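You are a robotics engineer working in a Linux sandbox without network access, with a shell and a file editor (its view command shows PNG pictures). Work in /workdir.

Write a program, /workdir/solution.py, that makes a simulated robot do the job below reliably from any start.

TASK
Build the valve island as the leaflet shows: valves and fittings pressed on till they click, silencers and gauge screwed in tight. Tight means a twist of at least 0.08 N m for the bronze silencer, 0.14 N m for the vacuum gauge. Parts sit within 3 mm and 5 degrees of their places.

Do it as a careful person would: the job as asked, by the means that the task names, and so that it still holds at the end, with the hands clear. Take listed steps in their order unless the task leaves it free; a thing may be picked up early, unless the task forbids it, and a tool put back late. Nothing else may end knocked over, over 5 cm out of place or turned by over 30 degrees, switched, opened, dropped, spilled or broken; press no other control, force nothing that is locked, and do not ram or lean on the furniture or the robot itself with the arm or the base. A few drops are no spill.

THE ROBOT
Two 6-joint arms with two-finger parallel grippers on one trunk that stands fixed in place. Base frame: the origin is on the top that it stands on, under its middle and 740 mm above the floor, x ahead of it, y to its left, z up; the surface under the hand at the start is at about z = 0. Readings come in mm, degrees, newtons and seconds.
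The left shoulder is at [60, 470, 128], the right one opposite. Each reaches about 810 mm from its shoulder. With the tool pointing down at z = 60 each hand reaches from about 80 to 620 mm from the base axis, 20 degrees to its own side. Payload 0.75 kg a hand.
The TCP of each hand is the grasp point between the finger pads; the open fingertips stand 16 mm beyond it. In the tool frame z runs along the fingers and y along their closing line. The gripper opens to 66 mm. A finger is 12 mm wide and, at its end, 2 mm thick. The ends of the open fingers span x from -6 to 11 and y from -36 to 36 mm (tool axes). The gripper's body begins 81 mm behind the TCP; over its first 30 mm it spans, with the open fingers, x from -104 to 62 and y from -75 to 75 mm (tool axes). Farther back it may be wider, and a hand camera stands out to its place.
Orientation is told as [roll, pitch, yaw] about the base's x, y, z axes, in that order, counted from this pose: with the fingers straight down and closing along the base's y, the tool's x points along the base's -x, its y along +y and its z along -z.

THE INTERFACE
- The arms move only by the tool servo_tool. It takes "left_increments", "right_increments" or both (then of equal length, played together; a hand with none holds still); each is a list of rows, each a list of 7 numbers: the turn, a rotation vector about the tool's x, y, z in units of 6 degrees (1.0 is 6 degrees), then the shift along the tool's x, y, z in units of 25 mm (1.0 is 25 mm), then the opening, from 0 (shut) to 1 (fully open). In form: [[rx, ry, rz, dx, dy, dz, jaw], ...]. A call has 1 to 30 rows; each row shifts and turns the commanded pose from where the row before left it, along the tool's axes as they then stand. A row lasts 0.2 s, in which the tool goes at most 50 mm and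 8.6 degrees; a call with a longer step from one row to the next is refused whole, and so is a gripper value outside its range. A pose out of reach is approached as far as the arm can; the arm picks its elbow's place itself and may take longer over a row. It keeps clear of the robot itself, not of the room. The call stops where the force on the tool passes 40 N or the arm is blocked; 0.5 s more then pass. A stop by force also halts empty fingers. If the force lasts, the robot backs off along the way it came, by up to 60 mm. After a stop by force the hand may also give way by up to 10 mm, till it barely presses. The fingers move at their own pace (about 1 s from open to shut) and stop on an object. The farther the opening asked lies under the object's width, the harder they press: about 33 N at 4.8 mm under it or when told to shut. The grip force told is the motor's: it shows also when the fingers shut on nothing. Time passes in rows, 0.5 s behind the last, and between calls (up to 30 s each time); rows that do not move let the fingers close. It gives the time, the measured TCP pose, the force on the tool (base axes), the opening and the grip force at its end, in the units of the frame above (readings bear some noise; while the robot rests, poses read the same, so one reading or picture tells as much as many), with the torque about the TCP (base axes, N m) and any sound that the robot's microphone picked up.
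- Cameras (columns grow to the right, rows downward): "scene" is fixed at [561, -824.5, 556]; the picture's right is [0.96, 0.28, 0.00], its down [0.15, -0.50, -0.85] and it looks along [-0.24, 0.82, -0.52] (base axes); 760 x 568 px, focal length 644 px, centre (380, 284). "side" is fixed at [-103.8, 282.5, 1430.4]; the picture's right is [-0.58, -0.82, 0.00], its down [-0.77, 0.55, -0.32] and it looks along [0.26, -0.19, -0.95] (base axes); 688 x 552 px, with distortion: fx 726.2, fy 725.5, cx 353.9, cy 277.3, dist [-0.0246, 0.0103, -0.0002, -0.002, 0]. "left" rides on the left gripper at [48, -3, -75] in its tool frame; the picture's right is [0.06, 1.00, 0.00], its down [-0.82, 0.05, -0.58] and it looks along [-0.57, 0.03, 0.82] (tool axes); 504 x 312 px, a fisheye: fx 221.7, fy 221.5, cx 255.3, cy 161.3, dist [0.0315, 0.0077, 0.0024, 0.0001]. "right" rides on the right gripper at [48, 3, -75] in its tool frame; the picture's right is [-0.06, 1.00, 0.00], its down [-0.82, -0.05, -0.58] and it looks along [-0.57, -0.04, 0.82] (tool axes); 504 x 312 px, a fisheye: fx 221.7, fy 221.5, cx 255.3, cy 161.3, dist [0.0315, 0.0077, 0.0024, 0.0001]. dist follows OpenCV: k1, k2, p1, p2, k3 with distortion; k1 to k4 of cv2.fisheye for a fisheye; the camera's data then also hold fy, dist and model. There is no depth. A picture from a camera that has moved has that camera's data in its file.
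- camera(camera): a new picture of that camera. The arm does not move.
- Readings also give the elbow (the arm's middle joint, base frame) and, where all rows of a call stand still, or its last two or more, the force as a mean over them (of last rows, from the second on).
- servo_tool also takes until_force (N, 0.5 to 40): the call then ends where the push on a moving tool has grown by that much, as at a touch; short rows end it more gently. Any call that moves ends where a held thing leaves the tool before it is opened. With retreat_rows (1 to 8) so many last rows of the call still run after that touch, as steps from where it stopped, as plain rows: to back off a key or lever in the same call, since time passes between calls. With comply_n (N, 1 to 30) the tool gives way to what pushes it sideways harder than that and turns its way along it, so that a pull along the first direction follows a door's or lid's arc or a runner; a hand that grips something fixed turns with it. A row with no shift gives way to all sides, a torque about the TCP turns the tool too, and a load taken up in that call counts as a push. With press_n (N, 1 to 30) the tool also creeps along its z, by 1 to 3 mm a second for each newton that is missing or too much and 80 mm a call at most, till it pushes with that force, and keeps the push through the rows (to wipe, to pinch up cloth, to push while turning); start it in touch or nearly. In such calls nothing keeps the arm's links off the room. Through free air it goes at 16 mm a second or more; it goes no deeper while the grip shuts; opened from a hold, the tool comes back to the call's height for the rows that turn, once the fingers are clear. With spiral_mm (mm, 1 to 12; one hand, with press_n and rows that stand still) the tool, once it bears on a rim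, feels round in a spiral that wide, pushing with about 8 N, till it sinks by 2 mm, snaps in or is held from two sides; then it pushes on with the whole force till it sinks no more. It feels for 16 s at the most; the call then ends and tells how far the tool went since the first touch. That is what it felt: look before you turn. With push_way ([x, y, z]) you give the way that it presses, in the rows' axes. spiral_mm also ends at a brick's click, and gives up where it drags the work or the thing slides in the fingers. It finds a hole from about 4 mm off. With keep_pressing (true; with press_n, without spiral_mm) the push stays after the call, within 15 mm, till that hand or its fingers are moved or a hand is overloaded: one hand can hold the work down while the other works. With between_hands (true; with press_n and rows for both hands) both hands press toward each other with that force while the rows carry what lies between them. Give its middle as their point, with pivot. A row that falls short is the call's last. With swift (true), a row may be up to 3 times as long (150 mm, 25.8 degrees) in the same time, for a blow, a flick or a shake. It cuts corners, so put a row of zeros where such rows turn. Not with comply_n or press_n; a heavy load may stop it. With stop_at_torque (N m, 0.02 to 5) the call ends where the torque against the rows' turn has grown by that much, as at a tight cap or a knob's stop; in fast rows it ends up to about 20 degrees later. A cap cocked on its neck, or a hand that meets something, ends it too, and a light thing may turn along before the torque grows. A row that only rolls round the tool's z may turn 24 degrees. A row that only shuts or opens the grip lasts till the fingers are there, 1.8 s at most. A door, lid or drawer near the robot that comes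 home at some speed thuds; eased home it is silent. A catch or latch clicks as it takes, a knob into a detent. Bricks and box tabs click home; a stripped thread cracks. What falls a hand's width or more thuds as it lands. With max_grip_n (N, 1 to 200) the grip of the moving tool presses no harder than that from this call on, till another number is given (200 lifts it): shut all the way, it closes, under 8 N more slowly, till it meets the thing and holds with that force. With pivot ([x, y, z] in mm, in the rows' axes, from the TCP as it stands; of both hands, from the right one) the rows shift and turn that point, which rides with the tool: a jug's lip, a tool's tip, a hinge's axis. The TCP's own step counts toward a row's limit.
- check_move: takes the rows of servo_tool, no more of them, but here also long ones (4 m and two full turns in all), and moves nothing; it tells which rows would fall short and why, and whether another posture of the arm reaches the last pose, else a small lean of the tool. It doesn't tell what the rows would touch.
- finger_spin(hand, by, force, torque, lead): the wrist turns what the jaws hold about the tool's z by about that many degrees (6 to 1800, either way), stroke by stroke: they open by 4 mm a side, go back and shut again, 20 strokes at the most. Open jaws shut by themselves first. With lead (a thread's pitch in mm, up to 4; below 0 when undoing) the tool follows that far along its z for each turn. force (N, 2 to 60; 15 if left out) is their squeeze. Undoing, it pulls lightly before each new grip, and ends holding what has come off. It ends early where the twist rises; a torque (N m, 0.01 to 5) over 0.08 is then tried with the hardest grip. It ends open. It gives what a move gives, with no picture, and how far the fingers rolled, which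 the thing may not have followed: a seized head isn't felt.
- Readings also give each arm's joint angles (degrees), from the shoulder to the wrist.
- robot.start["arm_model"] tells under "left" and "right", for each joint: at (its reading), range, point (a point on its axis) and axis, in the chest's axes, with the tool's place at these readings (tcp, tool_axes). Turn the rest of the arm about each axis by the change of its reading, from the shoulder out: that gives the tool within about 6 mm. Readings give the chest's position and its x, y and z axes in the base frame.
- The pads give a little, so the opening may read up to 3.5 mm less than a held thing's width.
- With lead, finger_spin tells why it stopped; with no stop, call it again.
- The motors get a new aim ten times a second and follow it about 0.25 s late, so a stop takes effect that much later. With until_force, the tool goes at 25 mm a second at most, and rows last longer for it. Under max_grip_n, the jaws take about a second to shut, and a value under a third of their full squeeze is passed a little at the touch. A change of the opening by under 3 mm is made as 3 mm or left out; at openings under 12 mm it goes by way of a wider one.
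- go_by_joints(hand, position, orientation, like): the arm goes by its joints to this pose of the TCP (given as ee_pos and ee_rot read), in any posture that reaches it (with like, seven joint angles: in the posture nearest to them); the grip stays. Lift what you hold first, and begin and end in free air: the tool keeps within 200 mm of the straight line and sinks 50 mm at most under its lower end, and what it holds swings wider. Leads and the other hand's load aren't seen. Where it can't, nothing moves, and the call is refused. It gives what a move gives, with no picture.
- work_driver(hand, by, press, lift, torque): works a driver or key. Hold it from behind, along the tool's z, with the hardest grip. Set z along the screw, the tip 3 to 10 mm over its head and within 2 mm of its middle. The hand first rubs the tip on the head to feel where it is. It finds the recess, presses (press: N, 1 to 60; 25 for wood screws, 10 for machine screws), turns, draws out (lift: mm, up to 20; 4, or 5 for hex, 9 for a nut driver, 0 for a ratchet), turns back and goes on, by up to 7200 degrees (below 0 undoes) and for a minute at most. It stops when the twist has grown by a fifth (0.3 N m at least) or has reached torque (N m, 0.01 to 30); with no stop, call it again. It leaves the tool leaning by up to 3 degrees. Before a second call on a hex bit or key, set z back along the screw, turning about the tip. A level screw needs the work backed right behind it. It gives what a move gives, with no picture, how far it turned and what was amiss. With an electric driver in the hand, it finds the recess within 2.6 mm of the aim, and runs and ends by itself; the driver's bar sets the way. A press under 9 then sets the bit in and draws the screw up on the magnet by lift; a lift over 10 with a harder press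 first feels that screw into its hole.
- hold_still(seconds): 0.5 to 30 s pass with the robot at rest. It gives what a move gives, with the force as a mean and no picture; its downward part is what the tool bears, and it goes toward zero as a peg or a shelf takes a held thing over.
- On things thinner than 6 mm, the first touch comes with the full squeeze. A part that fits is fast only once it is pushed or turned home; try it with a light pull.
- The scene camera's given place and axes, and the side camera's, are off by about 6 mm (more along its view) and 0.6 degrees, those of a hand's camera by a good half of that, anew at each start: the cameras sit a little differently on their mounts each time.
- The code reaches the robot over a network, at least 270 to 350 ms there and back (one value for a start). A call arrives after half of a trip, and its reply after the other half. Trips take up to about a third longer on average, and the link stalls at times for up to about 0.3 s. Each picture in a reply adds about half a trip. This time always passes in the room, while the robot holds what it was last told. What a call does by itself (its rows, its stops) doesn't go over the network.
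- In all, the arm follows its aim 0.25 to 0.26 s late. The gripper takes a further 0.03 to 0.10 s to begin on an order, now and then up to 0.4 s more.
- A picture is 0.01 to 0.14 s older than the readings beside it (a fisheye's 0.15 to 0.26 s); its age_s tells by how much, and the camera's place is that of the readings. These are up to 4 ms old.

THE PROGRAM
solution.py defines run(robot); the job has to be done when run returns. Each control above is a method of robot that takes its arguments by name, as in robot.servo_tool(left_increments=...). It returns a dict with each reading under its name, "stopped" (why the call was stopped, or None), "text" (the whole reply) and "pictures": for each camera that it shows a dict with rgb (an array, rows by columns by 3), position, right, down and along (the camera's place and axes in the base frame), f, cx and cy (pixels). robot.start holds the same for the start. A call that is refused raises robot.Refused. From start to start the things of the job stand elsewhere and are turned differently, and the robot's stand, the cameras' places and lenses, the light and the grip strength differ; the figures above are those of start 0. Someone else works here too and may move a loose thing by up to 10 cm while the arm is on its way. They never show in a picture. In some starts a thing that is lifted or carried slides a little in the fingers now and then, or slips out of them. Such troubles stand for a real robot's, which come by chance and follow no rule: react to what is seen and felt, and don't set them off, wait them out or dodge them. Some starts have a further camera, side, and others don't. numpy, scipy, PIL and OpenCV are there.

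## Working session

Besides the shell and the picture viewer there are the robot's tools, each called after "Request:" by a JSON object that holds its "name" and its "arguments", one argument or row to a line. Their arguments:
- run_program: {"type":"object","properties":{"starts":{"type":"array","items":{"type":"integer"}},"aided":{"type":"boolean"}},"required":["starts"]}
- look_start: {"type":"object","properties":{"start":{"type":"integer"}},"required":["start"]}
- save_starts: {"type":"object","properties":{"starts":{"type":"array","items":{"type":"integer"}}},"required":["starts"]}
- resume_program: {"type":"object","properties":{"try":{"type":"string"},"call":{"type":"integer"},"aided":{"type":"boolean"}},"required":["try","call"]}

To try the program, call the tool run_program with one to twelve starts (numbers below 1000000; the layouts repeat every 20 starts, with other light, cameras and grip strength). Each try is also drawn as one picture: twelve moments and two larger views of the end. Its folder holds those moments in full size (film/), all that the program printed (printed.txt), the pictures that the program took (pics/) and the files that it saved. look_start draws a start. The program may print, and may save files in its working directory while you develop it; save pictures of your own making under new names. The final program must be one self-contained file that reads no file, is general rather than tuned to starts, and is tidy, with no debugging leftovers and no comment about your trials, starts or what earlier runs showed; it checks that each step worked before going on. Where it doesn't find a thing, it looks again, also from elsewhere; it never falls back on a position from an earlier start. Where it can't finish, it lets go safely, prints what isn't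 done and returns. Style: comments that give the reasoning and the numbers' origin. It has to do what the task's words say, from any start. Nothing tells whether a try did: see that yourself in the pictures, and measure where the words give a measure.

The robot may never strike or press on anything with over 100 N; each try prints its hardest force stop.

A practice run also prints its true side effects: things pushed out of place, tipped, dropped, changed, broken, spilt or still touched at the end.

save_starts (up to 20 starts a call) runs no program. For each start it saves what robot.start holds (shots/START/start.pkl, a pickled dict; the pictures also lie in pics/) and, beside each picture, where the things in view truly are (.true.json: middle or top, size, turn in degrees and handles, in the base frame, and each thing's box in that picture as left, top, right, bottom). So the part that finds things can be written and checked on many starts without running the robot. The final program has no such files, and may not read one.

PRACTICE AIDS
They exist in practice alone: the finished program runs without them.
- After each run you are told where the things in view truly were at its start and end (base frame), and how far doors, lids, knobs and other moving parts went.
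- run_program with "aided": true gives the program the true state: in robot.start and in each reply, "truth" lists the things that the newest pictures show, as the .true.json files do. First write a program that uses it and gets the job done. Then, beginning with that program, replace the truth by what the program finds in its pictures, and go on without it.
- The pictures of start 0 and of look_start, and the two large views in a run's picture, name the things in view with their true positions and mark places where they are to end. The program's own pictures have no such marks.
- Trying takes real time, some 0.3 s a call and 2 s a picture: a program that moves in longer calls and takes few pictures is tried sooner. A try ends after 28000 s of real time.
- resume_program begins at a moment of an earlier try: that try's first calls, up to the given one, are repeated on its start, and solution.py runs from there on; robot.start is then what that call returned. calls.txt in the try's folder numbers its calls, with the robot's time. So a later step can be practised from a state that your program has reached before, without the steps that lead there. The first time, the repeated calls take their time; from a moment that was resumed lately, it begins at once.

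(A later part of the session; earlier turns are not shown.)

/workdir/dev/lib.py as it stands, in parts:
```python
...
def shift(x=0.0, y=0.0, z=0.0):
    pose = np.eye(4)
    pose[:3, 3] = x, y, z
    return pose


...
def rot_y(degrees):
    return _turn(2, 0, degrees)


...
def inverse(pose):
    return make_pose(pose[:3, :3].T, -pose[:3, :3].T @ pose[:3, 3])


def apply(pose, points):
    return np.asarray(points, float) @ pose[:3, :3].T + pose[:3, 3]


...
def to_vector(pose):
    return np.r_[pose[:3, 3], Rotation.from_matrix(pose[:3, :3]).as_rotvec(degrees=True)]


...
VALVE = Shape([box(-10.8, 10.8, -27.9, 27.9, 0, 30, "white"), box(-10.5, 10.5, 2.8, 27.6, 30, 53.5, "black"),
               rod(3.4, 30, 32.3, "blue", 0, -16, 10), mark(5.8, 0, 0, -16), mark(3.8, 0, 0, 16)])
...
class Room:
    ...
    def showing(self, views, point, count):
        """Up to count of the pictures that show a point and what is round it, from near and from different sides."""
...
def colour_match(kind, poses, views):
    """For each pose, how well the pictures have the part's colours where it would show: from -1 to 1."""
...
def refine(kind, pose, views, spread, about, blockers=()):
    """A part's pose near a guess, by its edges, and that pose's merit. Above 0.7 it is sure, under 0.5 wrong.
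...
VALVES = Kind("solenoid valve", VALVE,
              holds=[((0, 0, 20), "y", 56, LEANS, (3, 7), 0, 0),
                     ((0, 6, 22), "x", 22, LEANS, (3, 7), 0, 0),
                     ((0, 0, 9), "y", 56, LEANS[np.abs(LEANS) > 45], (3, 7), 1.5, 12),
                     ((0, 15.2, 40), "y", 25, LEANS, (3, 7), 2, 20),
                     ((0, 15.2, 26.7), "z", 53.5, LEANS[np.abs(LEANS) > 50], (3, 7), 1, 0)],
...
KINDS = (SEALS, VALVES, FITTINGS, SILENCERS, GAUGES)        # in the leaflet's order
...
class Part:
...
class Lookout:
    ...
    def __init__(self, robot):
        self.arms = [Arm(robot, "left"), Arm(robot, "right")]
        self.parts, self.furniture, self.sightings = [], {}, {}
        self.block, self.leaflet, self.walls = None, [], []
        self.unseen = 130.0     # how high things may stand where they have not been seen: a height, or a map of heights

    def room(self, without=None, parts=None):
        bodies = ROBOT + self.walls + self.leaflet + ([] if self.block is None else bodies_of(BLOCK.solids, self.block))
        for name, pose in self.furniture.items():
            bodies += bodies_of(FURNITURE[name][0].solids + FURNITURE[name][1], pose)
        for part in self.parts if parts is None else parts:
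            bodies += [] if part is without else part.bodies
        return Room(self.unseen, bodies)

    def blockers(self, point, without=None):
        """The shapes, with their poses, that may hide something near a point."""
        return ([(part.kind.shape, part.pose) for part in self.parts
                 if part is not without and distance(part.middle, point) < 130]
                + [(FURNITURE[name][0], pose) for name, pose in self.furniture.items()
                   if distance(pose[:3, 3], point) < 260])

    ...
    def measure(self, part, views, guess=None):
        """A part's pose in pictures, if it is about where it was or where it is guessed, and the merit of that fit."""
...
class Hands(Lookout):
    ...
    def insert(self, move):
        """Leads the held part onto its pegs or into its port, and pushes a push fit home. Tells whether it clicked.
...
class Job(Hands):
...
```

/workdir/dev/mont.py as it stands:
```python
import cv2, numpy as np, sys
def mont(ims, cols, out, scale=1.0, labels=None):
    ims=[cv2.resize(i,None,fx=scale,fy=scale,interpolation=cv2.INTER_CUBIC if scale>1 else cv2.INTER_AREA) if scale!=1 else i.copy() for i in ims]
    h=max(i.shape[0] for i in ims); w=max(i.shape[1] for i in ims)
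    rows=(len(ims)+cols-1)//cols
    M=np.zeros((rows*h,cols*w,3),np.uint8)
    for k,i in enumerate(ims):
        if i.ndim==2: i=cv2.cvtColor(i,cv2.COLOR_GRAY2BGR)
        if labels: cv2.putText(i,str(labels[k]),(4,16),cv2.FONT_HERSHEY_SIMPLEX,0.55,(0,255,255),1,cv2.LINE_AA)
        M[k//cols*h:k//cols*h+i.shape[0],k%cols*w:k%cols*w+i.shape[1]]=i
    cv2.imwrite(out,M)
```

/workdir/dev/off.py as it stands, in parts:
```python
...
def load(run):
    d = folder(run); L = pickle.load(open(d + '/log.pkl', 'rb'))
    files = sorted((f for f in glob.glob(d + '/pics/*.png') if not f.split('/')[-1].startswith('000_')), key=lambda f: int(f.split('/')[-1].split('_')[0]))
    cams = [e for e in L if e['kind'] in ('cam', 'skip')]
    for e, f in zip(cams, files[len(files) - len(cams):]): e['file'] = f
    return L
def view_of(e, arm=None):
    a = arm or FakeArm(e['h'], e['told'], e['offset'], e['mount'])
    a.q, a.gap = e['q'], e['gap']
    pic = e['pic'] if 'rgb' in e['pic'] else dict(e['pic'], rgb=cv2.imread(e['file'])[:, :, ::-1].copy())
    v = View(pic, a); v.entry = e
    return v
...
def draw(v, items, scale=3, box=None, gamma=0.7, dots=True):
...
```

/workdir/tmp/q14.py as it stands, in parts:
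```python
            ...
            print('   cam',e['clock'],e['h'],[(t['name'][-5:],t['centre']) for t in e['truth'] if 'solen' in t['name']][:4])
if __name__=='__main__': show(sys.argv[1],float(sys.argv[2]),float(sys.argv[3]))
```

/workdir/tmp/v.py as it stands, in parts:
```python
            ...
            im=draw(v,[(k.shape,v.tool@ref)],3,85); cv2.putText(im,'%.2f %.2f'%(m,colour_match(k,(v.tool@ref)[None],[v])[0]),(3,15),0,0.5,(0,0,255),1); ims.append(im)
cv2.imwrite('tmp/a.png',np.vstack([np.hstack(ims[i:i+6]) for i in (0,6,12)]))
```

```bash
cd /workdir; grep -v "lower\|funnel\|push \|\[call" runs/030_start95/printed.txt | cut -c1-200 | head -150
```

```text
dropped [('valve seal', array([423.24, 222.76,  17.45])), ('valve seal', array([422.58, 279.05,  18.28])), ('valve seal', array([421.96, 335.06,  18.17])), ('valve seal', array([424.05, 166.91,  18.19
held off seat [19.27 -1.11 -5.08 -0.52 -0.4   0.94] gap 34.7 headroom [-5.11]
    follow block 0.58 [ 0.18 -0.12 -0.47  0.37 -0.06 -0.15]
    gone solenoid valve [425.35 -62.07  67.12] 0.37
[('solenoid valve', array([ 491.22, -388.09,   19.44]), None), ('solenoid valve', array([ 284.02, -293.31,   19.49]), None), ('solenoid valve', array([423.46,  -5.91,  65.75]), 0)]
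    follow block 0.63 [-0.15 -0.34 -0.5   0.13  0.06 -0.07]
    gone bronze silencer [ 259.11 -351.19   19.45] 0.52
  spotted bronze silencer [ 352.67 -289.85   18.32] 0.73
    examine solenoid valve 1.16 [ 284.07 -294.04   19.52] 0.9
      near right tray 0.68 [0.8  0.74 0.13]
      near bronze silencer 0.78 1.4
MOVE solenoid valve 1 right seat cost 10.2 56.0 66.0 leans [40. 50.] t 1271.9
    hover 1.07 1.3
Trouble: the fingers met something beside a solenoid valve.
  spotted bronze silencer [ 257.86 -350.57   20.24] 0.71
    follow block 0.66 [ 0.23 -0.35 -0.19  0.01 -0.12 -0.1 ]
    examine solenoid valve 1.04 [ 491.41 -388.35   19.91] 1.2
      near right tray 0.66 [ 1.23 -0.52 -0.2 ]
MOVE solenoid valve 1 right seat cost 12.7 56.0 66.0 leans [41. 50.] t 1593.4
    hover 0.94 1.0
    shut 55.4 56.0 [0.74 0.13 0.08]
    in hand 0.76 [-0.35 -0.14  0.32] tilt 1.0 55.4
      track wide 0.47 0.98 30.0
    in hand 0.98 [-0.13  0.18 11.7 ] tilt 34.3 55.8
      block wide 0.51 0.48 [ 0.79  0.02  0.06 -0.   -0.02 -0.23]
    block 0.51 [ 0.72  0.21 -0.01 -0.03 -0.04 -0.09]
Trouble: the fingers have no room at the seat of a solenoid valve.
    in hand 0.72 [ 0.03  0.18 -0.01] tilt 1.0 55.8
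    set -0.06059153399350237 [0.9 0.3 0.6]
    follow block 0.58 [ 0.04 -0.13 -0.25  0.13 -0.11 -0.1 ]
      route (14, 18, 20, 20) 0 0 1
      route (14, 18, 20, 20) 0 0 1
    follow block 0.64 [ 0.1  -0.25 -0.61  0.19 -0.   -0.05]
    examine solenoid valve 1.11 [240.09 -32.66  10.63] 2.1
MOVE solenoid valve 1 right seat cost 12.5 56.0 66.0 leans [41. 50.] t 1932.4
    hover 1.14 0.9
    shut 55.4 56.0 [-0.49 -0.01 -0.77]
    in hand 1.1 [ 0.27  0.23 -0.1 ] tilt 0.8 55.4
    in hand 0.67 [-0.19 -0.1   0.25] tilt 1.5 55.4
      block wide 0.31 0.22 [ 0.37  6.23  0.08 -0.01 -0.01 -0.31]
    block 0.31 [ 0.37 -0.22 -0.12 -0.04 -0.03 -0.08]
Trouble: the manifold block is not where it was.
    in hand 0.6 [-0.1   0.02  0.19] tilt 0.3 55.4
    set 0.15959778359063748 [ 0.9 -0.7  6.1]
    follow block 0.64 [ 0.29 -0.21  0.16  0.07 -0.35 -0.1 ]
    follow block 0.64 [ 0.06 -0.5   0.01  0.04 -0.06 -0.13]
    examine solenoid valve 0.85 [240.13  -0.84  26.65] 0.6
MOVE solenoid valve 1 right seat cost 5.2 56.0 66.0 leans [10. 10.] t 2147.6
    hover 0.8 2.0
    shut 55.8 56.0 [ 0.1   0.22 -1.2 ]
    in hand 0.6 [-0.26 -0.3   0.74] tilt 0.8 55.8
    in hand 0.91 [-0.36  0.02  0.47] tilt 1.0 55.4
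      block wide 0.45 0.48 [ 0.06 -0.54 -0.06 -0.03 -0.04 -0.43]
    block 0.45 [ 0.04 -0.4  -0.03 -0.04 -0.03 -0.16]
    seek 2356.8 ['uch: [1.8, -7.0, -5.1]'] False
    after seek [ 1.62  0.83 10.93] [-1.8 -1.8 -0.8]
    in hand 0.75 [-0.97  0.31 -2.53] tilt 6.9 55.8
      block wide 0.44 0.47 [ 0.33 -0.69 -0.02  0.01 -0.02 -0.35]
    block 0.44 [ 0.31 -0.29 -0.06 -0.03 -0.01 -0.09]
    seek 2411.7 ['ch: [-1.8, -2.4, -4.9]'] True
    after seek [0.05 3.67 4.38] [-0.6  0.5 -2.8]
      track wide 0.2 0.43 11.6
    in hand 0.43 [-9.43 -0.09  2.32] tilt 0.7 55.8
    no click [-13.25   0.49   5.12   0.43  -0.1   -0.32]
    block 0.74 [ 0.19 -0.6  -0.01 -0.06 -0.02  0.03]
    on seat solenoid valve 1 0.52 [-0.22  0.02  3.08 -0.17 -9.66 -0.42]
    TRUE glance [429.0, -44.0, 70.0] tilt 19
      block wide 0.55 0.54 [ 0.31 -0.62  0.22 -0.13 -0.04  0.01]
    block 0.55 [ 0.27 -0.54  0.23 -0.16 -0.04 -0.01]
    on seat solenoid valve 2 0.79 [  4.03   1.01   6.76   0.91 -27.64  -1.78]
    TRUE inspect [429.0, -44.0, 70.0] tilt 19
Trouble: a solenoid valve is not on its seat.
    follow block 0.56 [ 0.3  -0.3  -0.07 -0.01 -0.28 -0.06]
    follow block 0.59 [ 0.47 -0.6   0.25 -0.07 -0.15 -0.14]
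    examine solenoid valve 0.8 [425.59 -41.39  71.33] 2.2
MOVE solenoid valve 1 right seat cost 5.9 56.0 66.0 leans [12. 30.] t 2714.6
    hover 1.11 3.3
    shut 55.4 56.0 [-0.25  0.02  0.12]
    in hand 0.98 [ 0.34 -0.24 -0.65] tilt 0.3 55.4
    in hand 0.72 [-0.12 -0.05  0.42] tilt 1.6 55.4
      block wide 0.46 0.52 [ 0.8  -0.21  0.34  0.    0.04  0.34]
    block 0.46 [ 0.62 -0.21  0.23 -0.03  0.03  0.03]
      heard snap in ['bear', 'push', 'insert'] 2776.9
      block wide 0.57 0.32 [ 0.16  7.18 -0.11 -0.06 -0.02  0.41]
    block 0.57 [ 0.47 -0.34 -0.03  0.01 -0.03 -0.03]
    on seat solenoid valve 1 0.63 [-0.37  0.55  0.47  0.21 -0.46 -0.35]
    TRUE glance [430.0, -52.0, 67.0] tilt 1
    block 0.66 [-0.05 -0.75  0.34 -0.04  0.1  -0.12]
    on seat solenoid valve 2 0.74 [-0.48  0.12  0.49 -0.55 -0.65  0.54]
    TRUE inspect [430.0, -52.0, 67.0] tilt 1
PRESS solenoid valve 1 right cost 1.2 lean 10 t 2789.3
    block 0.73 [ 0.06 -0.68  0.13 -0.08 -0.01 -0.07]
    on seat solenoid valve 2 0.73 [-1.34  0.67 -0.34  0.85  0.76  0.21]
    TRUE inspect [429.0, -52.0, 66.0] tilt 0
    follow block 0.7 [ 0.07 -0.2  -0.31  0.07 -0.   -0.09]
    examine solenoid valve 1.05 [ 284.81 -293.17   19.84] 1.2
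      near right tray 0.73 [-1.62  0.67  0.4 ]
      near bronze silencer 0.74 1.4
      near bronze silencer 0.8 2.2
MOVE solenoid valve 2 right bench cost 15.6 56.0 66.0 leans [0. 0.] t 3081.0
    hover 0.95 2.1
    shut 55.4 56.0 [-0.96 -0.57 -0.07]
    in hand 0.94 [-0.14 -0.28 -0.13] tilt 0.9 55.4
    in hand 0.97 [0.03 0.06 0.31] tilt 0.2 55.4
    set 0.6176910637312467 [ 1.1 -1.6 14.3]
    follow block 0.74 [ 0.05 -0.42 -0.33  0.4  -0.09 -0.11]
    gone bronze silencer [ 259.58 -350.5    18.16] 0.52
  spotted bronze silencer [ 258.73 -350.43   19.28] 0.56
    examine solenoid valve 0.91 [254.05 -22.81  10.63] 2.7
MOVE solenoid valve 2 right seat cost 10.5 56.0 66.0 leans [40. 50.] t 3397.3
    hover 0.88 1.3
    shut 55.4 56.0 [-0.28  0.23  0.29]
    in hand 0.85 [-0.85 -0.23  1.14] tilt 1.1 55.4
    in hand 0.82 [ 0.06 -0.22 -0.19] tilt 0.7 55.4
    block 0.67 [ 0.37  0.17 -0.21 -0.08  0.02 -0.04]
   STOP ['clock: 3440.5', 'stops so far: 1, the hardest at 40 N', 'stopped in row 8 (right hand): the force on the tool passed its limit at 40 N (the readings are from after the stop); the commanded p
Trouble: the arm was stopped.
    follow block 0.59 [ 0.54 -0.22  0.21  0.12 -0.02 -0.13]

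    views += self.look_at(own_side, 3, (190, 250), arm, taken)
             ~~~~~~~~~~~~^^^^^^^^^^^^^^^^^^^^^^^^^^^^^^^^^^^^^
  File "solution.py", line 1604, in look_at
    room.travel(arm, q, gaps[number % len(gaps)])
    ~~~~~~~~~~~^^^^^^^^^^^^^^^^^^^^^^^^^^^^^^^^^^
  File "solution.py", line 1032, in travel
    done = arm.swing(rise + cross + descend, rest=1)
  File "solution.py", line 301, in swing
    return self.follow(path, **options)
           ~~~~~~~~~~~^^^^^^^^^^^^^^^^^
  File "solution.py", line 276, in follow
    done = self.play(commands, rest, **options)
  File "solution.py", line 251, in play
    reply = self.call("servo_tool", **{self.side + "_increments": chunk}, **options)
  File "solution.py", line 2421, in call
    if self.reply['clock'] > CAP[0]: raise SystemError('time cap')
                                     ^^^^^^^^^^^^^^^^^^^^^^^^^^^^^
SystemError: time cap

cpu 331.906242496 clock 3600.4
                                                                                                                                                                                                        
```

```bash
cd /workdir && cat dev/off.py | head -70; python - <<'EOF'
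import sys; sys.path.insert(0,'dev')
from off import *
L=load('030_start95')
cams=[e for e in L if e['kind']=='cam']
print(len(cams))
for i,e in enumerate(cams[:60]):
    t=[(tt['centre'],tt.get('tilt'),tt.get('yaw')) for tt in e['truth'] if tt['name']=='solenoid valve' and tt['centre'][2]>35]
    print(i,e['call'],e['h'],e['clock'],e['tag'][1:4],t)
EOF
ls runs/030_start95/pics | head -8
```

```text
# offline helpers: rebuild Views from logs
import sys; sys.path.insert(0,'/workdir/dev')
import pickle, numpy as np, cv2, time, glob, json
from lib import *
from mont import mont
np.set_printoptions(suppress=True, linewidth=170, precision=2)
class FakeArm:
    def __init__(s, side, told, offset=None, mount=None):
        s.side, s.told_mount = side, told
        s.offset = np.zeros(6) if offset is None else offset
        s.mount = s.finger_mount = told if mount is None else mount
    @property
    def tool(s): return forward(s.side, s.q + s.offset)
def folder(run): return (glob.glob(f'/workdir/runs/{run}') + glob.glob(f'/workdir/runs/{run}*'))[0]
def load(run):
    d = folder(run); L = pickle.load(open(d + '/log.pkl', 'rb'))
    files = sorted((f for f in glob.glob(d + '/pics/*.png') if not f.split('/')[-1].startswith('000_')), key=lambda f: int(f.split('/')[-1].split('_')[0]))
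    cams = [e for e in L if e['kind'] in ('cam', 'skip')]
    for e, f in zip(cams, files[len(files) - len(cams):]): e['file'] = f
    return L
def view_of(e, arm=None):
    a = arm or FakeArm(e['h'], e['told'], e['offset'], e['mount'])
    a.q, a.gap = e['q'], e['gap']
    pic = e['pic'] if 'rgb' in e['pic'] else dict(e['pic'], rgb=cv2.imread(e['file'])[:, :, ::-1].copy())
    v = View(pic, a); v.entry = e
    return v
def bright(rgb, gamma=0.7):
    return (np.clip(rgb[:, :, ::-1] / 255.0 * 1.1, 0, 1) ** gamma * 255).astype(np.uint8)
def draw(v, items, scale=3, box=None, gamma=0.7, dots=True):
    im = cv2.resize(bright(v.rgb, gamma), None, fx=scale, fy=scale, interpolation=cv2.INTER_CUBIC)
    allp = []
    for k, (shape, pose) in enumerate(items):
        _, px, _ = v.outline(shape, pose)
        allp.append(px)
        if dots:
            for p in px: cv2.circle(im, tuple(np.int32(((p + 0.5) * scale - 0.5) * 16)), 12, [(0, 255, 0), (0, 0, 255), (255, 0, 255)][k % 3], -1, cv2.LINE_AA, 4)
    if box:
        c = v.project(items[0][1][:3, 3]) if not len(allp[0]) else (allp[0].min(0) + allp[0].max(0)) / 2
        im = cv2.getRectSubPix(im, (int(box * scale),) * 2, tuple(float(round(x)) for x in c * scale))
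    return im
def session(run):
    """Views of a start-up run with the final calibration."""
    L = load(run); cal = [e for e in L if e['kind'] == 'cal'][0]; arms = {}; V = []
    n = L.index(cal)
    for i, e in enumerate(L):
        if e['kind'] == 'cam':
            h = e['h']
            if h not in arms: arms[h] = FakeArm(h, e['told'], *cal['arms'][h][:2])
            v = view_of(e, arms[h]); v.stage = 'cal' if i < n else 'survey'; V.append(v)
    for h, a in arms.items(): a.grey = tray_grey([v for v in V if v.arm is a])
    truth = {}
    for v in V:
        for t in v.entry['truth'] or []:
            if not any(t['name'] == n and np.linalg.norm(np.subtract(t['centre'], c)) < 12 for n, c in truth): truth[t['name'], tuple(t['centre'])] = t
    return V, cal['block'], arms, list(truth.values())
def calls_of(run, late=True):
    """Calls with 'cmd' = the command after the call (run 017 logged the one before)."""
    C = [e for e in load(run) if e['kind'] == 'call']
    for h in ('left', 'right'):
        D = [e for e in C if e['h'] == h]
        for e, n in zip(D, D[1:] + [D[-1]]): e['cmd'] = n['command'] if late else e['command']
    return C
521
0 9 right 957.7 ['review', 'recover', 'build'] [([430.0, -61.0, 70.0], 20, -88.0), ([428.0, -8.0, 66.0], 0, -87.0)]
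1 11 right 962.8 ['review', 'recover', 'build'] [([430.0, -61.0, 70.0], 20, -88.0), ([428.0, -8.0, 66.0], 0, -87.0)]
2 13 right 966.1 ['review', 'recover', 'build'] [([430.0, -61.0, 70.0], 20, -88.0), ([428.0, -8.0, 66.0], 0, -87.0)]
3 15 right 969.1 ['review', 'recover', 'build'] [([430.0, -61.0, 70.0], 20, -88.0), ([428.0, -8.0, 66.0], 0, -87.0)]
4 17 right 973.0 ['review', 'recover', 'build'] [([430.0, -61.0, 70.0], 20, -88.0), ([428.0, -8.0, 66.0], 0, -87.0)]
5 19 right 977.0 ['review', 'recover', 'build'] [([430.0, -61.0, 70.0], 20, -88.0), ([428.0, -8.0, 66.0], 0, -87.0)]
6 21 right 979.7 ['review', 'recover', 'build'] [([430.0, -61.0, 70.0], 20, -88.0), ([428.0, -8.0, 66.0], 0, -87.0)]
7 23 right 982.6 ['review', 'recover', 'build'] [([430.0, -61.0, 70.0], 20, -88.0), ([428.0, -8.0, 66.0], 0, -87.0)]
8 25 right 985.3 ['review', 'recover', 'build'] [([430.0, -61.0, 70.0], 20, -88.0), ([428.0, -8.0, 66.0], 0, -87.0)]
9 27 right 988.0 ['review', 'recover', 'build'] [([430.0, -61.0, 70.0], 20, -88.0), ([428.0, -8.0, 66.0], 0, -87.0)]
10 29 right 1012.4 ['look_over_bench', 'review', 'choose'] [([430.0, -61.0, 70.0], 20, -88.0), ([428.0, -8.0, 66.0], 0, -87.0)]
11 31 right 1015.7 ['look_over_bench', 'review', 'choose'] [([430.0, -61.0, 70.0], 20, -88.0), ([428.0, -8.0, 66.0], 0, -87.0)]
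12 33 right 1019.0 ['look_over_bench', 'review', 'choose'] [([430.0, -61.0, 70.0], 20, -88.0), ([428.0, -8.0, 66.0], 0, -87.0)]
13 35 right 1021.7 ['look_over_bench', 'review', 'choose'] [([430.0, -61.0, 70.0], 20, -88.0), ([428.0, -8.0, 66.0], 0, -87.0)]
14 37 right 1025.0 ['look_over_bench', 'review', 'choose'] [([430.0, -61.0, 70.0], 20, -88.0), ([428.0, -8.0, 66.0], 0, -87.0)]
15 39 right 1027.6 ['look_over_bench', 'review', 'choose'] [([430.0, -61.0, 70.0], 20, -88.0), ([428.0, -8.0, 66.0], 0, -87.0)]
16 41 right 1031.1 ['look_over_bench', 'review', 'choose'] [([430.0, -61.0, 70.0], 20, -88.0), ([428.0, -8.0, 66.0], 0, -87.0)]
17 43 right 1034.0 ['look_over_bench', 'review', 'choose'] [([430.0, -61.0, 70.0], 20, -88.0), ([428.0, -8.0, 66.0], 0, -87.0)]
18 45 right 1037.2 ['look_over_bench', 'review', 'choose'] [([430.0, -61.0, 70.0], 20, -88.0), ([428.0, -8.0, 66.0], 0, -87.0)]
19 47 right 1041.5 ['look_over_bench', 'review', 'choose'] [([430.0, -61.0, 70.0], 20, -88.0), ([428.0, -8.0, 66.0], 0, -87.0)]
20 49 right 1044.6 ['look_over_bench', 'review', 'choose'] [([430.0, -61.0, 70.0], 20, -88.0), ([428.0, -8.0, 66.0], 0, -87.0)]
21 51 right 1049.1 ['look_over_bench', 'review', 'choose'] [([430.0, -61.0, 70.0], 20, -88.0), ([428.0, -8.0, 66.0], 0, -87.0)]
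22 53 right 1052.5 ['look_over_bench', 'review', 'choose'] [([430.0, -61.0, 70.0], 20, -88.0), ([428.0, -8.0, 66.0], 0, -87.0)]
23 55 right 1056.8 ['look_over_bench', 'review', 'choose'] [([430.0, -61.0, 70.0], 20, -88.0), ([428.0, -8.0, 66.0], 0, -87.0)]
24 57 right 1061.9 ['look_over_bench', 'review', 'choose'] [([430.0, -61.0, 70.0], 20, -88.0), ([428.0, -8.0, 66.0], 0, -87.0)]
25 59 right 1067.4 ['look_over_bench', 'review', 'choose'] [([430.0, -61.0, 70.0], 20, -88.0), ([428.0, -8.0, 66.0], 0, -87.0)]
26 61 right 1071.5 ['look_over_bench', 'review', 'choose'] [([430.0, -61.0, 70.0], 20, -88.0), ([428.0, -8.0, 66.0], 0, -87.0)]
27 63 right 1075.0 ['look_over_bench', 'review', 'choose'] [([430.0, -61.0, 70.0], 20, -88.0), ([428.0, -8.0, 66.0], 0, -87.0)]
28 65 right 1078.9 ['look_over_bench', 'review', 'choose'] [([430.0, -61.0, 70.0], 20, -88.0), ([428.0, -8.0, 66.0], 0, -87.0)]
29 67 right 1083.2 ['look_over_bench', 'review', 'choose'] [([430.0, -61.0, 70.0], 20, -88.0), ([428.0, -8.0, 66.0], 0, -87.0)]
30 69 right 1086.3 ['look_over_bench', 'review', 'choose'] [([430.0, -61.0, 70.0], 20, -88.0), ([428.0, -8.0, 66.0], 0, -87.0)]
31 71 right 1089.8 ['look_over_bench', 'review', 'choose'] [([430.0, -61.0, 70.0], 20, -88.0), ([428.0, -8.0, 66.0], 0, -87.0)]
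32 74 right 1098.8 ['look_over_bench', 'review', 'choose'] [([430.0, -61.0, 70.0], 20, -88.0), ([428.0, -8.0, 66.0], 0, -87.0)]
33 76 right 1105.7 ['look_over_bench', 'review', 'choose'] [([430.0, -61.0, 70.0], 20, -88.0), ([428.0, -8.0, 66.0], 0, -87.0)]
34 78 right 1108.8 ['look_over_bench', 'review', 'choose'] [([430.0, -61.0, 70.0], 20, -88.0), ([428.0, -8.0, 66.0], 0, -87.0)]
35 80 right 1111.5 ['look_over_bench', 'review', 'choose'] [([430.0, -61.0, 70.0], 20, -88.0), ([428.0, -8.0, 66.0], 0, -87.0)]
36 82 right 1118.4 ['look_over_bench', 'review', 'choose'] [([430.0, -61.0, 70.0], 20, -88.0), ([428.0, -8.0, 66.0], 0, -87.0)]
37 84 right 1123.5 ['look_over_bench', 'review', 'choose'] [([430.0, -61.0, 70.0], 20, -88.0), ([428.0, -8.0, 66.0], 0, -87.0)]
38 87 left 1130.9 ['look_over_bench', 'review', 'choose'] [([430.0, -61.0, 70.0], 20, -88.0), ([428.0, -8.0, 66.0], 0, -87.0)]
39 89 left 1134.4 ['look_over_bench', 'review', 'choose'] [([430.0, -61.0, 70.0], 20, -88.0), ([428.0, -8.0, 66.0], 0, -87.0)]
40 91 left 1137.7 ['look_over_bench', 'review', 'choose'] [([430.0, -61.0, 70.0], 20, -88.0), ([428.0, -8.0, 66.0], 0, -87.0)]
41 93 left 1141.5 ['look_over_bench', 'review', 'choose'] [([430.0, -61.0, 70.0], 20, -88.0), ([428.0, -8.0, 66.0], 0, -87.0)]
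42 95 left 1144.4 ['look_over_bench', 'review', 'choose'] [([430.0, -61.0, 70.0], 20, -88.0), ([428.0, -8.0, 66.0], 0, -87.0)]
43 97 left 1146.7 ['look_over_bench', 'review', 'choose'] [([430.0, -61.0, 70.0], 20, -88.0), ([428.0, -8.0, 66.0], 0, -87.0)]
44 99 left 1150.6 ['look_over_bench', 'review', 'choose'] [([430.0, -61.0, 70.0], 20, -88.0), ([428.0, -8.0, 66.0], 0, -87.0)]
45 101 left 1153.5 ['look_over_bench', 'review', 'choose'] [([430.0, -61.0, 70.0], 20, -88.0), ([428.0, -8.0, 66.0], 0, -87.0)]
46 103 left 1159.6 ['look_over_bench', 'review', 'choose'] [([430.0, -61.0, 70.0], 20, -88.0), ([428.0, -8.0, 66.0], 0, -87.0)]
47 105 left 1162.7 ['look_over_bench', 'review', 'choose'] [([430.0, -61.0, 70.0], 20, -88.0), ([428.0, -8.0, 66.0], 0, -87.0)]
48 107 left 1165.8 ['look_over_bench', 'review', 'choose'] [([430.0, -61.0, 70.0], 20, -88.0), ([428.0, -8.0, 66.0], 0, -87.0)]
49 109 left 1169.6 ['look_over_bench', 'review', 'choose'] [([430.0, -61.0, 70.0], 20, -88.0), ([428.0, -8.0, 66.0], 0, -87.0)]
50 111 left 1172.5 ['look_over_bench', 'review', 'choose'] [([430.0, -61.0, 70.0], 20, -88.0), ([428.0, -8.0, 66.0], 0, -87.0)]
51 113 left 1175.4 ['look_over_bench', 'review', 'choose'] [([430.0, -61.0, 70.0], 20, -88.0), ([428.0, -8.0, 66.0], 0, -87.0)]
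52 115 left 1178.7 ['look_over_bench', 'review', 'choose'] [([430.0, -61.0, 70.0], 20, -88.0), ([428.0, -8.0, 66.0], 0, -87.0)]
53 117 left 1181.5 ['look_over_bench', 'review', 'choose'] [([430.0, -61.0, 70.0], 20, -88.0), ([428.0, -8.0, 66.0], 0, -87.0)]
54 119 left 1186.2 ['look_over_bench', 'review', 'choose'] [([430.0, -61.0, 70.0], 20, -88.0), ([428.0, -8.0, 66.0], 0, -87.0)]
55 121 left 1190.1 ['look_over_bench', 'review', 'choose'] [([430.0, -61.0, 70.0], 20, -88.0), ([428.0, -8.0, 66.0], 0, -87.0)]
56 123 left 1195.0 ['look_over_bench', 'review', 'choose'] [([430.0, -61.0, 70.0], 20, -88.0), ([428.0, -8.0, 66.0], 0, -87.0)]
57 125 left 1199.8 ['look_over_bench', 'review', 'choose'] [([430.0, -61.0, 70.0], 20, -88.0), ([428.0, -8.0, 66.0], 0, -87.0)]
58 127 left 1205.3 ['look_over_bench', 'review', 'choose'] [([430.0, -61.0, 70.0], 20, -88.0), ([428.0, -8.0, 66.0], 0, -87.0)]
59 129 left 1209.4 ['look_over_bench', 'review', 'choose'] [([430.0, -61.0, 70.0], 20, -88.0), ([428.0, -8.0, 66.0], 0, -87.0)]
1000_left.json
1000_left.png
1002_left.json
1002_left.png
1004_left.json
1004_left.png
1006_left.json
1006_left.png
```

```bash
cd /workdir && cat > tmp/r1.py <<'EOF'
import sys; sys.path.insert(0,'dev')
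from off import *
L=load('030_start95')
cams=[e for e in L if e['kind']=='cam']
def vw(e):
    v=view_of(e); v.arm.grey=e['grey']; return v
V=[vw(e) for e in cams[:10]]
e=cams[9]
j=Job.__new__(Job); j.block=e['block']; j.furniture=e['furniture']; j.leaflet=[]; j.walls=[]; j.unseen=0.0
K={k.name:k for k in KINDS}
j.parts=[]
for n,p,s in e['parts']:
    q=Part(K[n],p); q.seat=s; j.parts.append(q)
part=j.parts[-1]
if __name__=='__main__':
    print(part.kind.name, part.middle)
    near=j.room(parts=[]).showing(V,part.middle,4); print([V.index(v) for v in near])
    pose,merit=j.measure(part,near); print(merit,to_vector(inverse(j.block@VALVES.seats[1])@pose))
    best=[]
    for lean in (-20,20):
        for dz in (2,5,8):
            g=j.block@VALVES.seats[1]@shift(z=dz)@rot_y(lean)
            p,m=refine(VALVES,g,near,(3,3,3,6,6,6),shift(*VALVES.middle),j.blockers(part.middle,part))
            print(lean,dz,round(m,2),round(float(colour_match(VALVES,p[None],near)[0]),2),to_vector(inverse(j.block@VALVES.seats[1])@p),apply(p,VALVES.middle)); best.append((m,p))
    p=max(best,key=lambda b:b[0])[1]
    ims=[draw(v,[(VALVE,p)],4,110) for v in V]
    cv2.imwrite('tmp/a.png',np.vstack([np.hstack(ims[:4]),np.hstack(ims[4:8])]))
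EOF
python tmp/r1.py
```

```text
solenoid valve [425.54 -68.9   60.71]
[6, 1, 2, 0]
0.37431340912870736 [10.55 -4.24  1.64 -7.5   2.97 -8.51]
-20 2 0.14 -0.19 [ -0.28  -2.21   5.24  -3.54 -17.86  -1.51] [424.72 -41.44  69.65]
-20 5 0.14 -0.18 [ -1.24  -2.36   5.88  -3.76 -16.83  -1.04] [424.61 -40.93  70.42]
-20 8 0.17 -0.17 [ -0.93  -2.17   8.38  -3.01 -17.7   -0.4 ] [424.42 -40.84  72.82]
20 2 0.84 0.21 [-0.67  0.63  5.68  1.   19.9   0.27] [426.22 -58.27  69.82]
20 5 0.84 0.21 [-0.67  0.65  5.71  1.04 19.91  0.27] [426.22 -58.28  69.85]
20 8 0.84 0.21 [-0.65  0.67  5.76  1.08 19.91  0.24] [426.23 -58.29  69.9 ]
```

View /workdir/tmp/a.png

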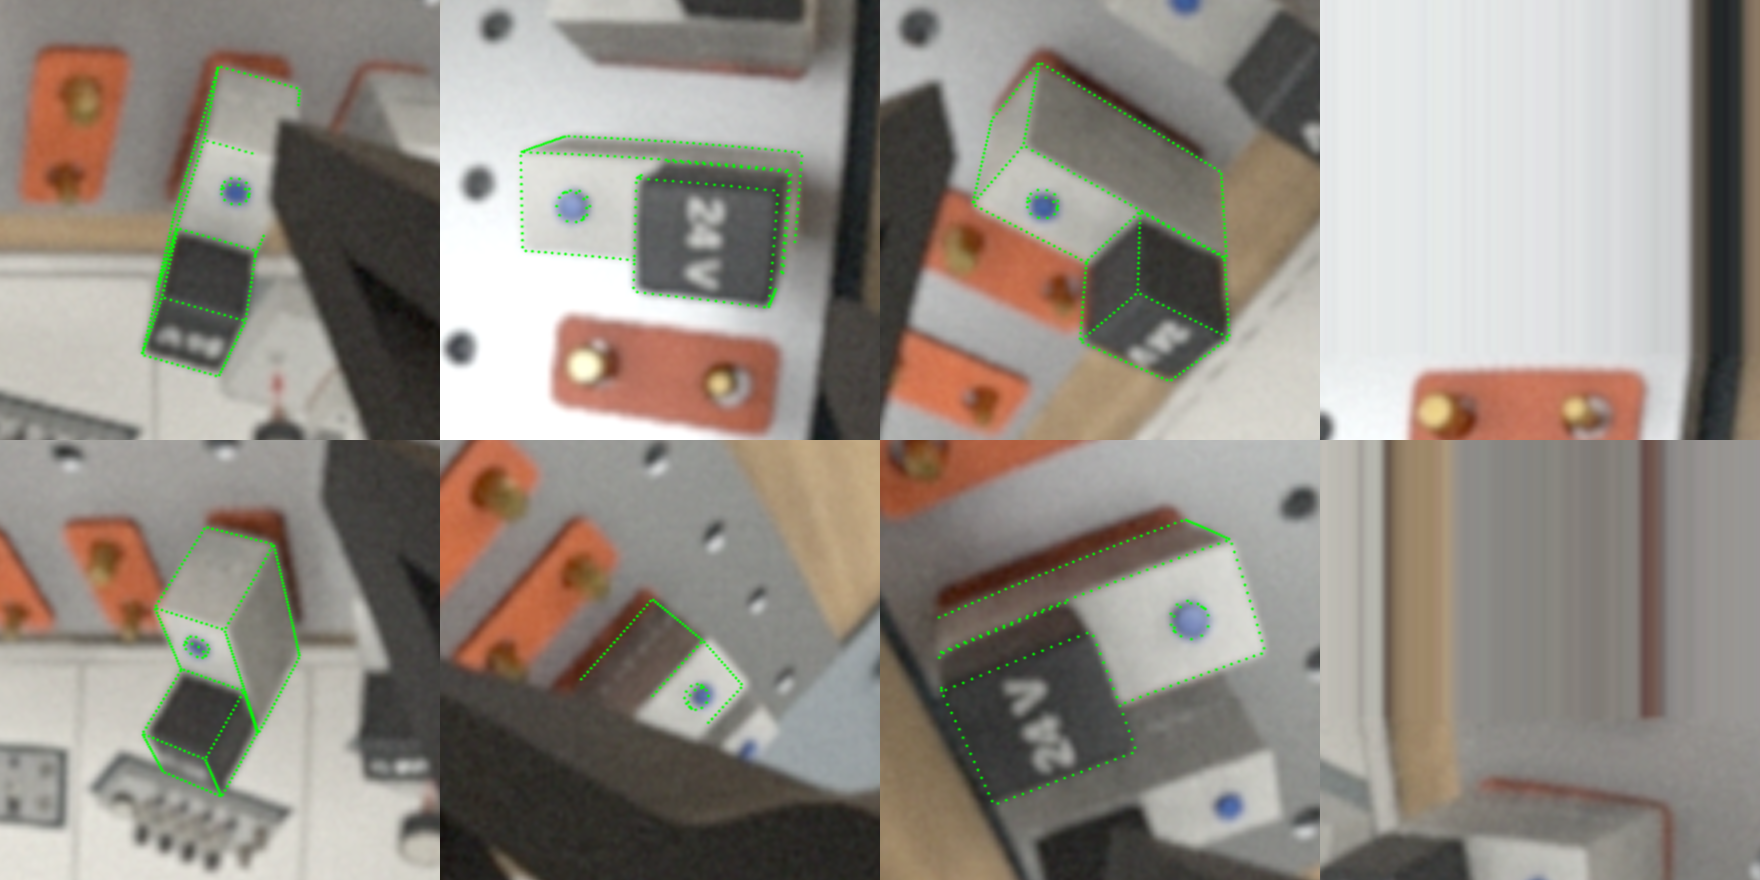

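```bash
cd /workdir && sed -n 1,280p src/d_view.py
```

```text
# ---------------------------------------------------------------- pictures

def sample(image, pixels):
    """The image at pixels of any shape, interpolated."""
    flat = np.asarray(pixels, np.float32).reshape(-1, 2)
    padded = np.pad(flat, ((0, -len(flat) % 1024 + (0 if len(flat) else 1024)), (0, 0))).reshape(-1, 1024, 2)
    values = cv2.remap(image, padded, None, cv2.INTER_LINEAR, borderMode=cv2.BORDER_REPLICATE)
    return values.reshape(-1, *image.shape[2:])[:len(flat)].reshape(*np.shape(pixels)[:-1], *image.shape[2:])


class View:
    """A hand camera's picture with the pose that it was taken from."""

    def __init__(self, picture, arm):
        self.arm, self.q, self.gap = arm, arm.q.copy(), arm.gap
        self.rgb = picture["rgb"]
        self.focal, self.centre = np.array([picture["f"], picture["fy"]]), np.array([picture["cx"], picture["cy"]])
        self.dist = picture["dist"]
        self.update()

    @property
    @lru_cache(12)
    def image(self):
        """The picture with its grain smoothed out. It takes 2 MB, so only the latest few are kept."""
        return cv2.GaussianBlur(self.rgb.astype(np.float32), (0, 0), 0.7)

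    def update(self):
        """Works out the camera's pose, and where the fingers show, from the arm's newest calibration."""
        self.tool = forward(self.arm.side, self.q + self.arm.offset)
        self.camera, self.layers = self.tool @ self.arm.mount, None
        rows, columns = np.indices(self.rgb.shape[:2])
        # The fisheye's image circle fades out beyond 246 px.
        inside = np.hypot(columns - self.centre[0], rows - self.centre[1]) < 246
        inside[[0, 1, -2, -1]] = False
        fingers = np.zeros(self.rgb.shape[:2], np.uint8)
        for part in FINGER:
            for corners in both_fingers(part, self.gap):
                self.paint(fingers, apply(self.tool, corners), 1)
        self.free = inside & (cv2.dilate(fingers, np.ones((5, 5))) == 0)

    def paint(self, canvas, corners, value):
        """Fills in where a convex body shows."""
        local = apply(inverse(self.camera), corners)
        local[:, 2] = np.maximum(local[:, 2], 2)
        rim = local[cv2.convexHull(np.float32(local[:, :2] / local[:, 2:]), returnPoints=False)[:, 0]]
        rim = rim[:, None] + (np.roll(rim, -1, 0) - rim)[:, None] * np.arange(0, 1, 0.125)[:, None]
        cv2.fillPoly(canvas, [np.int32(self.pixels(rim.reshape(-1, 3)) * 8)], value, shift=3)

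    def bend(self, angle):
        square = angle * angle
        return 1 + square * (self.dist[0] + square * (self.dist[1] + square * (self.dist[2] + square * self.dist[3])))

    def pixels(self, points):
        """Where points given in the camera's frame show."""
        radius = np.hypot(points[..., 0], points[..., 1]) + 1e-9
        angle = np.arctan2(radius, points[..., 2])
        scale = angle * self.bend(np.minimum(angle, 1.4)) / radius
        return points[..., :2] * scale[..., None] * self.focal + self.centre

    def project(self, points):
        return self.pixels(apply(inverse(self.camera), points))

    def rays(self, pixels):
        """The directions in the base frame that pixels look along."""
        flat = (np.asarray(pixels, float) - self.centre) / self.focal
        radius = np.linalg.norm(flat, axis=-1) + 1e-9
        angle = radius
        for _ in range(6):
            angle = radius / self.bend(angle)
        rays = np.concatenate([flat * (np.sin(angle) / radius)[..., None], np.cos(angle)[..., None]], -1)
        return rays @ self.camera[:3, :3].T

    def is_free(self, pixels):
        return sample(self.free * np.uint8(255), pixels) > 252

    def outline(self, shape, pose, blockers=()):
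        """The shape's edge points that can be seen: their indices, pixels and outward unit normals in the picture."""
        local = inverse(self.camera) @ pose
        shown = shape.seen_from(inverse(local)[:3, 3])
        points = shape.points[shown]
        pixels = self.pixels(apply(local, points))
        along, out = (unit(self.pixels(apply(local, points + 0.5 * way[shown])) - pixels)
                      for way in (shape.tangents, shape.face_a + shape.face_b))
        normals = np.c_[-along[:, 1], along[:, 0]]
        normals[(normals * out).sum(1) < 0] *= -1
        keep = self.is_free(pixels)
        for other, other_pose in blockers:
            to_other = inverse(other_pose)
            keep &= ~other.hides(apply(to_other @ pose, points), apply(to_other, self.camera[:3, 3]))
        return shown[keep], pixels[keep], normals[keep]

    def find_edges(self, pixels, normals, reach, speckled=False):
        """For each pixel the offset of the likeliest edge along its normal, and a weight from the edge's strength.

        On a speckled thing only such an edge counts as has calm beyond it.
        """
        steps = np.arange(-reach - 1, reach + 1.01, 0.5)
        line = pixels[:, None] + steps[:, None] * normals[:, None]
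        across = np.c_[-normals[:, 1], normals[:, 0]][:, None]
        colours = sum(sample(self.image, line + k * across) for k in (-1, 0, 1)) / 3
        # Grain grows with the root of the brightness, so edges are weighed against that.
        slope = np.linalg.norm(colours[:, 2:] - colours[:, :-2], axis=2) * 10 / np.sqrt(colours.mean(2)[:, 1:-1] + 20)
        before, here, after = slope[:, :-2], slope[:, 1:-1], slope[:, 2:]
        steps = steps[2:-2]
        merit = np.where((here >= after) & (here > before), np.minimum(here, 25 + 0.1 * here), 0)
        calm = np.ones_like(merit)
        if np.any(speckled):
            beyond = line[speckled, 2:-2] + 3.5 * normals[speckled, None]
            patch = np.array([sample(self.image, beyond + i * normals[speckled, None] + j * across[speckled])
                              for i in (-1, 1) for j in (-3, -1, 1, 3)])
            unrest = np.linalg.norm(patch.std(0), axis=-1) * 10 / np.sqrt(patch.mean((0, -1)) + 20)
            calm[speckled] = 1 / (1 + (unrest / 9) ** 4)
        merit *= calm * np.exp(-0.5 * (steps / (0.7 * reach)) ** 2)
        best = merit.argmax(1)
        a, b, c, calm = (values[np.arange(len(pixels)), best] for values in (before, here, after, calm))
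        offset = steps[best] + 0.5 * np.clip(0.5 * (a - c) / np.minimum(a - 2 * b + c, -1e-6), -1, 1)
        return offset, np.where(merit.max(1) > 0, calm * np.clip((b - 3) / 12, 0, 1), 0)


def fit_edges(views, shape, pose, spread, reaches=(6, 4, 3, 2, 1.5), about=np.eye(4), blockers=(), prior=None):
    """Moves a shape till its edges lie on those of the pictures.

    spread is how far the pose may stray from prior (or from where it starts), along and round the axes of about,
    which is a pose in the shape's frame. Returns the pose, the share of the edge points that were found within a
    pixel, and the pose's covariance.
    """
    back = inverse(about)
    pose, prior = pose @ about, (pose if prior is None else prior) @ about
    stiffness = np.diag(2 / np.array(spread, float) ** 2)
    for reach in reaches:
        found = []
        for view in views:
            shown, pixels, normals = view.outline(shape, pose @ back, blockers)
            if len(shown) >= 8:
                offset, weight = view.find_edges(pixels, normals, reach, shape.speckled[shown])
                goal = (pixels * normals).sum(1) + offset
                found.append((view, apply(back, shape.points[shown]), normals, goal, weight))
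        if not found:
            return pose @ back, 0.0, np.eye(6) * 1e4

        def misses(pose):
            return np.concatenate([goal - (view.project(apply(pose, points)) * normals).sum(1)
                                   for view, points, normals, goal, _ in found])

        weight = np.concatenate([entry[4] for entry in found])
        miss = misses(pose)
        slopes = np.stack([(miss - misses(pose @ nudge)) / 0.01 for nudge in NUDGES], 1)
        for _ in range(3):
            trust = weight / (1 + (miss / (0.25 * reach + 0.1)) ** 2)
            pose = pose @ from_vector(np.linalg.solve(
                slopes.T @ (slopes * trust[:, None]) + stiffness,
                slopes.T @ (trust * miss) - stiffness @ to_vector(inverse(prior) @ pose)))
            miss = misses(pose)
    # Edges are found to 0.3 px, but neighbouring points err alike, so each counts as if it erred by a whole pixel.
    return (pose @ back, float((weight * (np.abs(miss) < 1)).mean()),
            np.linalg.inv(slopes.T @ (slopes * trust[:, None]) + 1e-4 * np.eye(6)))


NUDGES = [from_vector(0.01 * row) for row in np.eye(6)]


def best_views(views, shape, pose, count=8):
    """The pictures that show most of a shape's edges, and from nearest."""
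    def worth(view):
        points = apply(pose, shape.points[view.outline(shape, pose)[0]])
        return (1 / ((points - view.camera[:3, 3]) ** 2).sum(1)).sum()

    return sorted(views, key=worth, reverse=True)[:count]


def edge_maps(view):
    """For eight directions, how strongly a picture changes that way near each pixel."""
    slope_x, slope_y = (cv2.Sobel(view.image, -1, *order) / 8 for order in ((1, 0), (0, 1)))
    level = np.sqrt(view.image.mean(2) + 20) / 10
    slopes = (np.linalg.norm(slope_x * np.cos(a) + slope_y * np.sin(a), axis=2) for a in np.arange(8) * np.pi / 8)
    maps = np.stack([cv2.GaussianBlur(np.minimum(slope / level, 8) * view.free, (0, 0), 2.2) for slope in slopes])
    return maps - 0.6 * maps.mean(0)        # clutter has edges every way, and so scores little


def sweep(views, shape, pose, spans, spread, blockers=()):
    """Finds a big thing that stands on the bench, within spans (x, y and turn) of pose. Returns what fit_edges does.

    All places are tried in steps of 5 mm and 2 degrees, and the five where most edges show are fitted.
    """
    xs, ys, turns = (np.arange(-span, span + 0.1, step) for span, step in zip(spans, (5, 5, 2)))
    places = np.stack(np.meshgrid(xs, ys, 0, indexing="ij"), -1).reshape(-1, 3)
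    scores = np.zeros((len(turns), len(places)))
    for view in views:
        maps, to_camera = edge_maps(view), inverse(view.camera)
        moves = np.float32(places @ to_camera[:3, :3].T)[:, None]
        for row, turn in zip(scores, turns):
            local = to_camera @ turned(pose, turn)
            shown = shape.seen_from(inverse(local)[:3, 3])
            shown = shown[::len(shown) // 150 + 1]
            points = apply(local, shape.points[shown])
            along = view.pixels(points + shape.tangents[shown] @ local[:3, :3].T) - view.pixels(points)
            way = np.round(np.arctan2(along[:, 0], -along[:, 1]) / np.pi * 8).astype(int) % 8
            pixels = (view.pixels(np.float32(points) + moves) + 0.5).astype(int)
            row += maps[way, pixels[..., 1].clip(0, maps.shape[1] - 1),
                        pixels[..., 0].clip(0, maps.shape[2] - 1)].sum(1)
    scores = scores.reshape(len(turns), len(xs), len(ys))
    peaks = np.argwhere(scores == maximum_filter(scores, 3))
    guesses = [shift(xs[i], ys[j]) @ turned(pose, turns[k])
               for k, i, j in peaks[np.argsort(-scores[tuple(peaks.T)])[:5]]]
    return max((fit_edges(views, shape, guess, spread, (7, 6, 5, 4, 3, 2, 2, 1.5), blockers=blockers)
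                for guess in guesses), key=lambda fit: fit[1])


def find_mount(views):
    """The camera's pose in the tool's frame, from where the fingers' dark edges show in an arm's pictures."""
    told = views[0].arm.told_mount
    points = np.vstack([np.linspace(start, end, count) for start, end, count in FINGER_EDGES])
    counts = [count for _, _, count in FINGER_EDGES]
    ahead = points + np.repeat([unit(np.subtract(end, start)) for start, end, _ in FINGER_EDGES], counts, 0)
    outward = np.tile(np.repeat([-1, -1, 1], counts), 2) * np.repeat([1, -1], len(points))

    def edges(view, x):
        here, there = (view.pixels(apply(inverse(told @ from_vector(x)), np.vstack(both_fingers(p, view.gap))))
                       for p in (points, ahead))
        return here, unit(there - here)[:, ::-1] * [-1, 1] * outward[:, None]

    def contrast(x):
        pairs = [(view, *edges(view, x)) for view in views[:3]]
        rises = [sample(view.image, pixels + 2 * normals) - sample(view.image, pixels - 2 * normals)
                 for view, pixels, normals in pairs]
        return sum(np.minimum(rise, 40).sum() for rise in rises)

    # The camera sits within 6 mm of where it is said to.
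    x = max((np.r_[dx, dy, dz, 0, 0, 0] for dx in np.arange(-6, 7) for dy in np.arange(-6, 7, 1.5)
             for dz in (-4, 0, 4)), key=contrast)
    for reach in (6, 4, 3, 2, 1.5):
        found = []
        for view in views:
            pixels, normals = edges(view, x)
            offset, weight = view.find_edges(pixels, normals, reach)
            found.append((view, normals, (pixels * normals).sum(1) + offset, weight * (pixels[:, 1] < 305)))
        x = least_squares(lambda x: np.concatenate(
            [weight * (goal - (edges(view, x)[0] * normals).sum(1)) for view, normals, goal, weight in found]
            + [x / [20, 20, 20, 0.4, 0.4, 0.4]]), x, loss="cauchy", f_scale=0.2 * reach, xtol=1e-4).x
    return told @ from_vector(x)


def calibrate(arms, sightings, block):
    """Finds each arm's joint offsets and camera mount, and the block's place, from sightings of the block.

    sightings has for each view the block's pose in its camera's frame and that pose's covariance. The block lies level
    on the bench, which ties all to the base frame. Returns the block's pose and each sighting's miss in standard
    deviations.
    """
    def unpack(x):
        return ({arm: (x[12 * i:12 * i + 6], arm.told_mount @ from_vector(x[12 * i + 6:12 * i + 12]))
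                 for i, arm in enumerate(arms)}, shift(x[-3], x[-2]) @ rot_z(x[-1]))

    # On top of a sighting's own error comes that of the readings, some 0.3 mm and 0.06 degrees at the block.
    scales = [np.linalg.inv(np.linalg.cholesky(covariance + np.diag([0.3] * 3 + [0.06] * 3) ** 2))
              for _, covariance in sightings.values()]

    def misses(x):
        state, place = unpack(x)
        return np.array([scale @ to_vector(inverse(forward(view.arm.side, view.q + state[view.arm][0])
                                                   @ state[view.arm][1] @ seen) @ place)
                         for (view, (seen, _)), scale in zip(sightings.items(), scales)])

    def finger_misses(x):
        state, _ = unpack(x)
        offs = [shift(*-FINGERTIP) @ state[arm][1] @ inverse(arm.finger_mount) @ shift(*FINGERTIP) for arm in arms]
        return np.concatenate([to_vector(off) / [0.3, 0.15, 0.5, 0.3, 0.6, 0.3] for off in offs])

    # What the robot's description allows for: joints off by some degrees, a camera by 4 mm and 0.35 degrees.
    spread = np.tile([1.5, 1, 1, 3, 3, 3, 4, 4, 4, 0.35, 0.35, 0.35], len(arms))
    start = np.concatenate([np.r_[arm.offset, to_vector(inverse(arm.told_mount) @ arm.mount)] for arm in arms]
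                           + [block[:2, 3], [heading(block[:3, 0])]])
    x = least_squares(lambda x: np.r_[misses(x).ravel(), finger_misses(x), x[:-3] / spread], start, loss="soft_l1",
                      f_scale=2.0, xtol=1e-5, ftol=1e-4).x
    state, place = unpack(x)
    for arm in arms:
        arm.offset, arm.mount = state[arm]
    return place, np.sqrt((misses(x) ** 2).mean(1))
```

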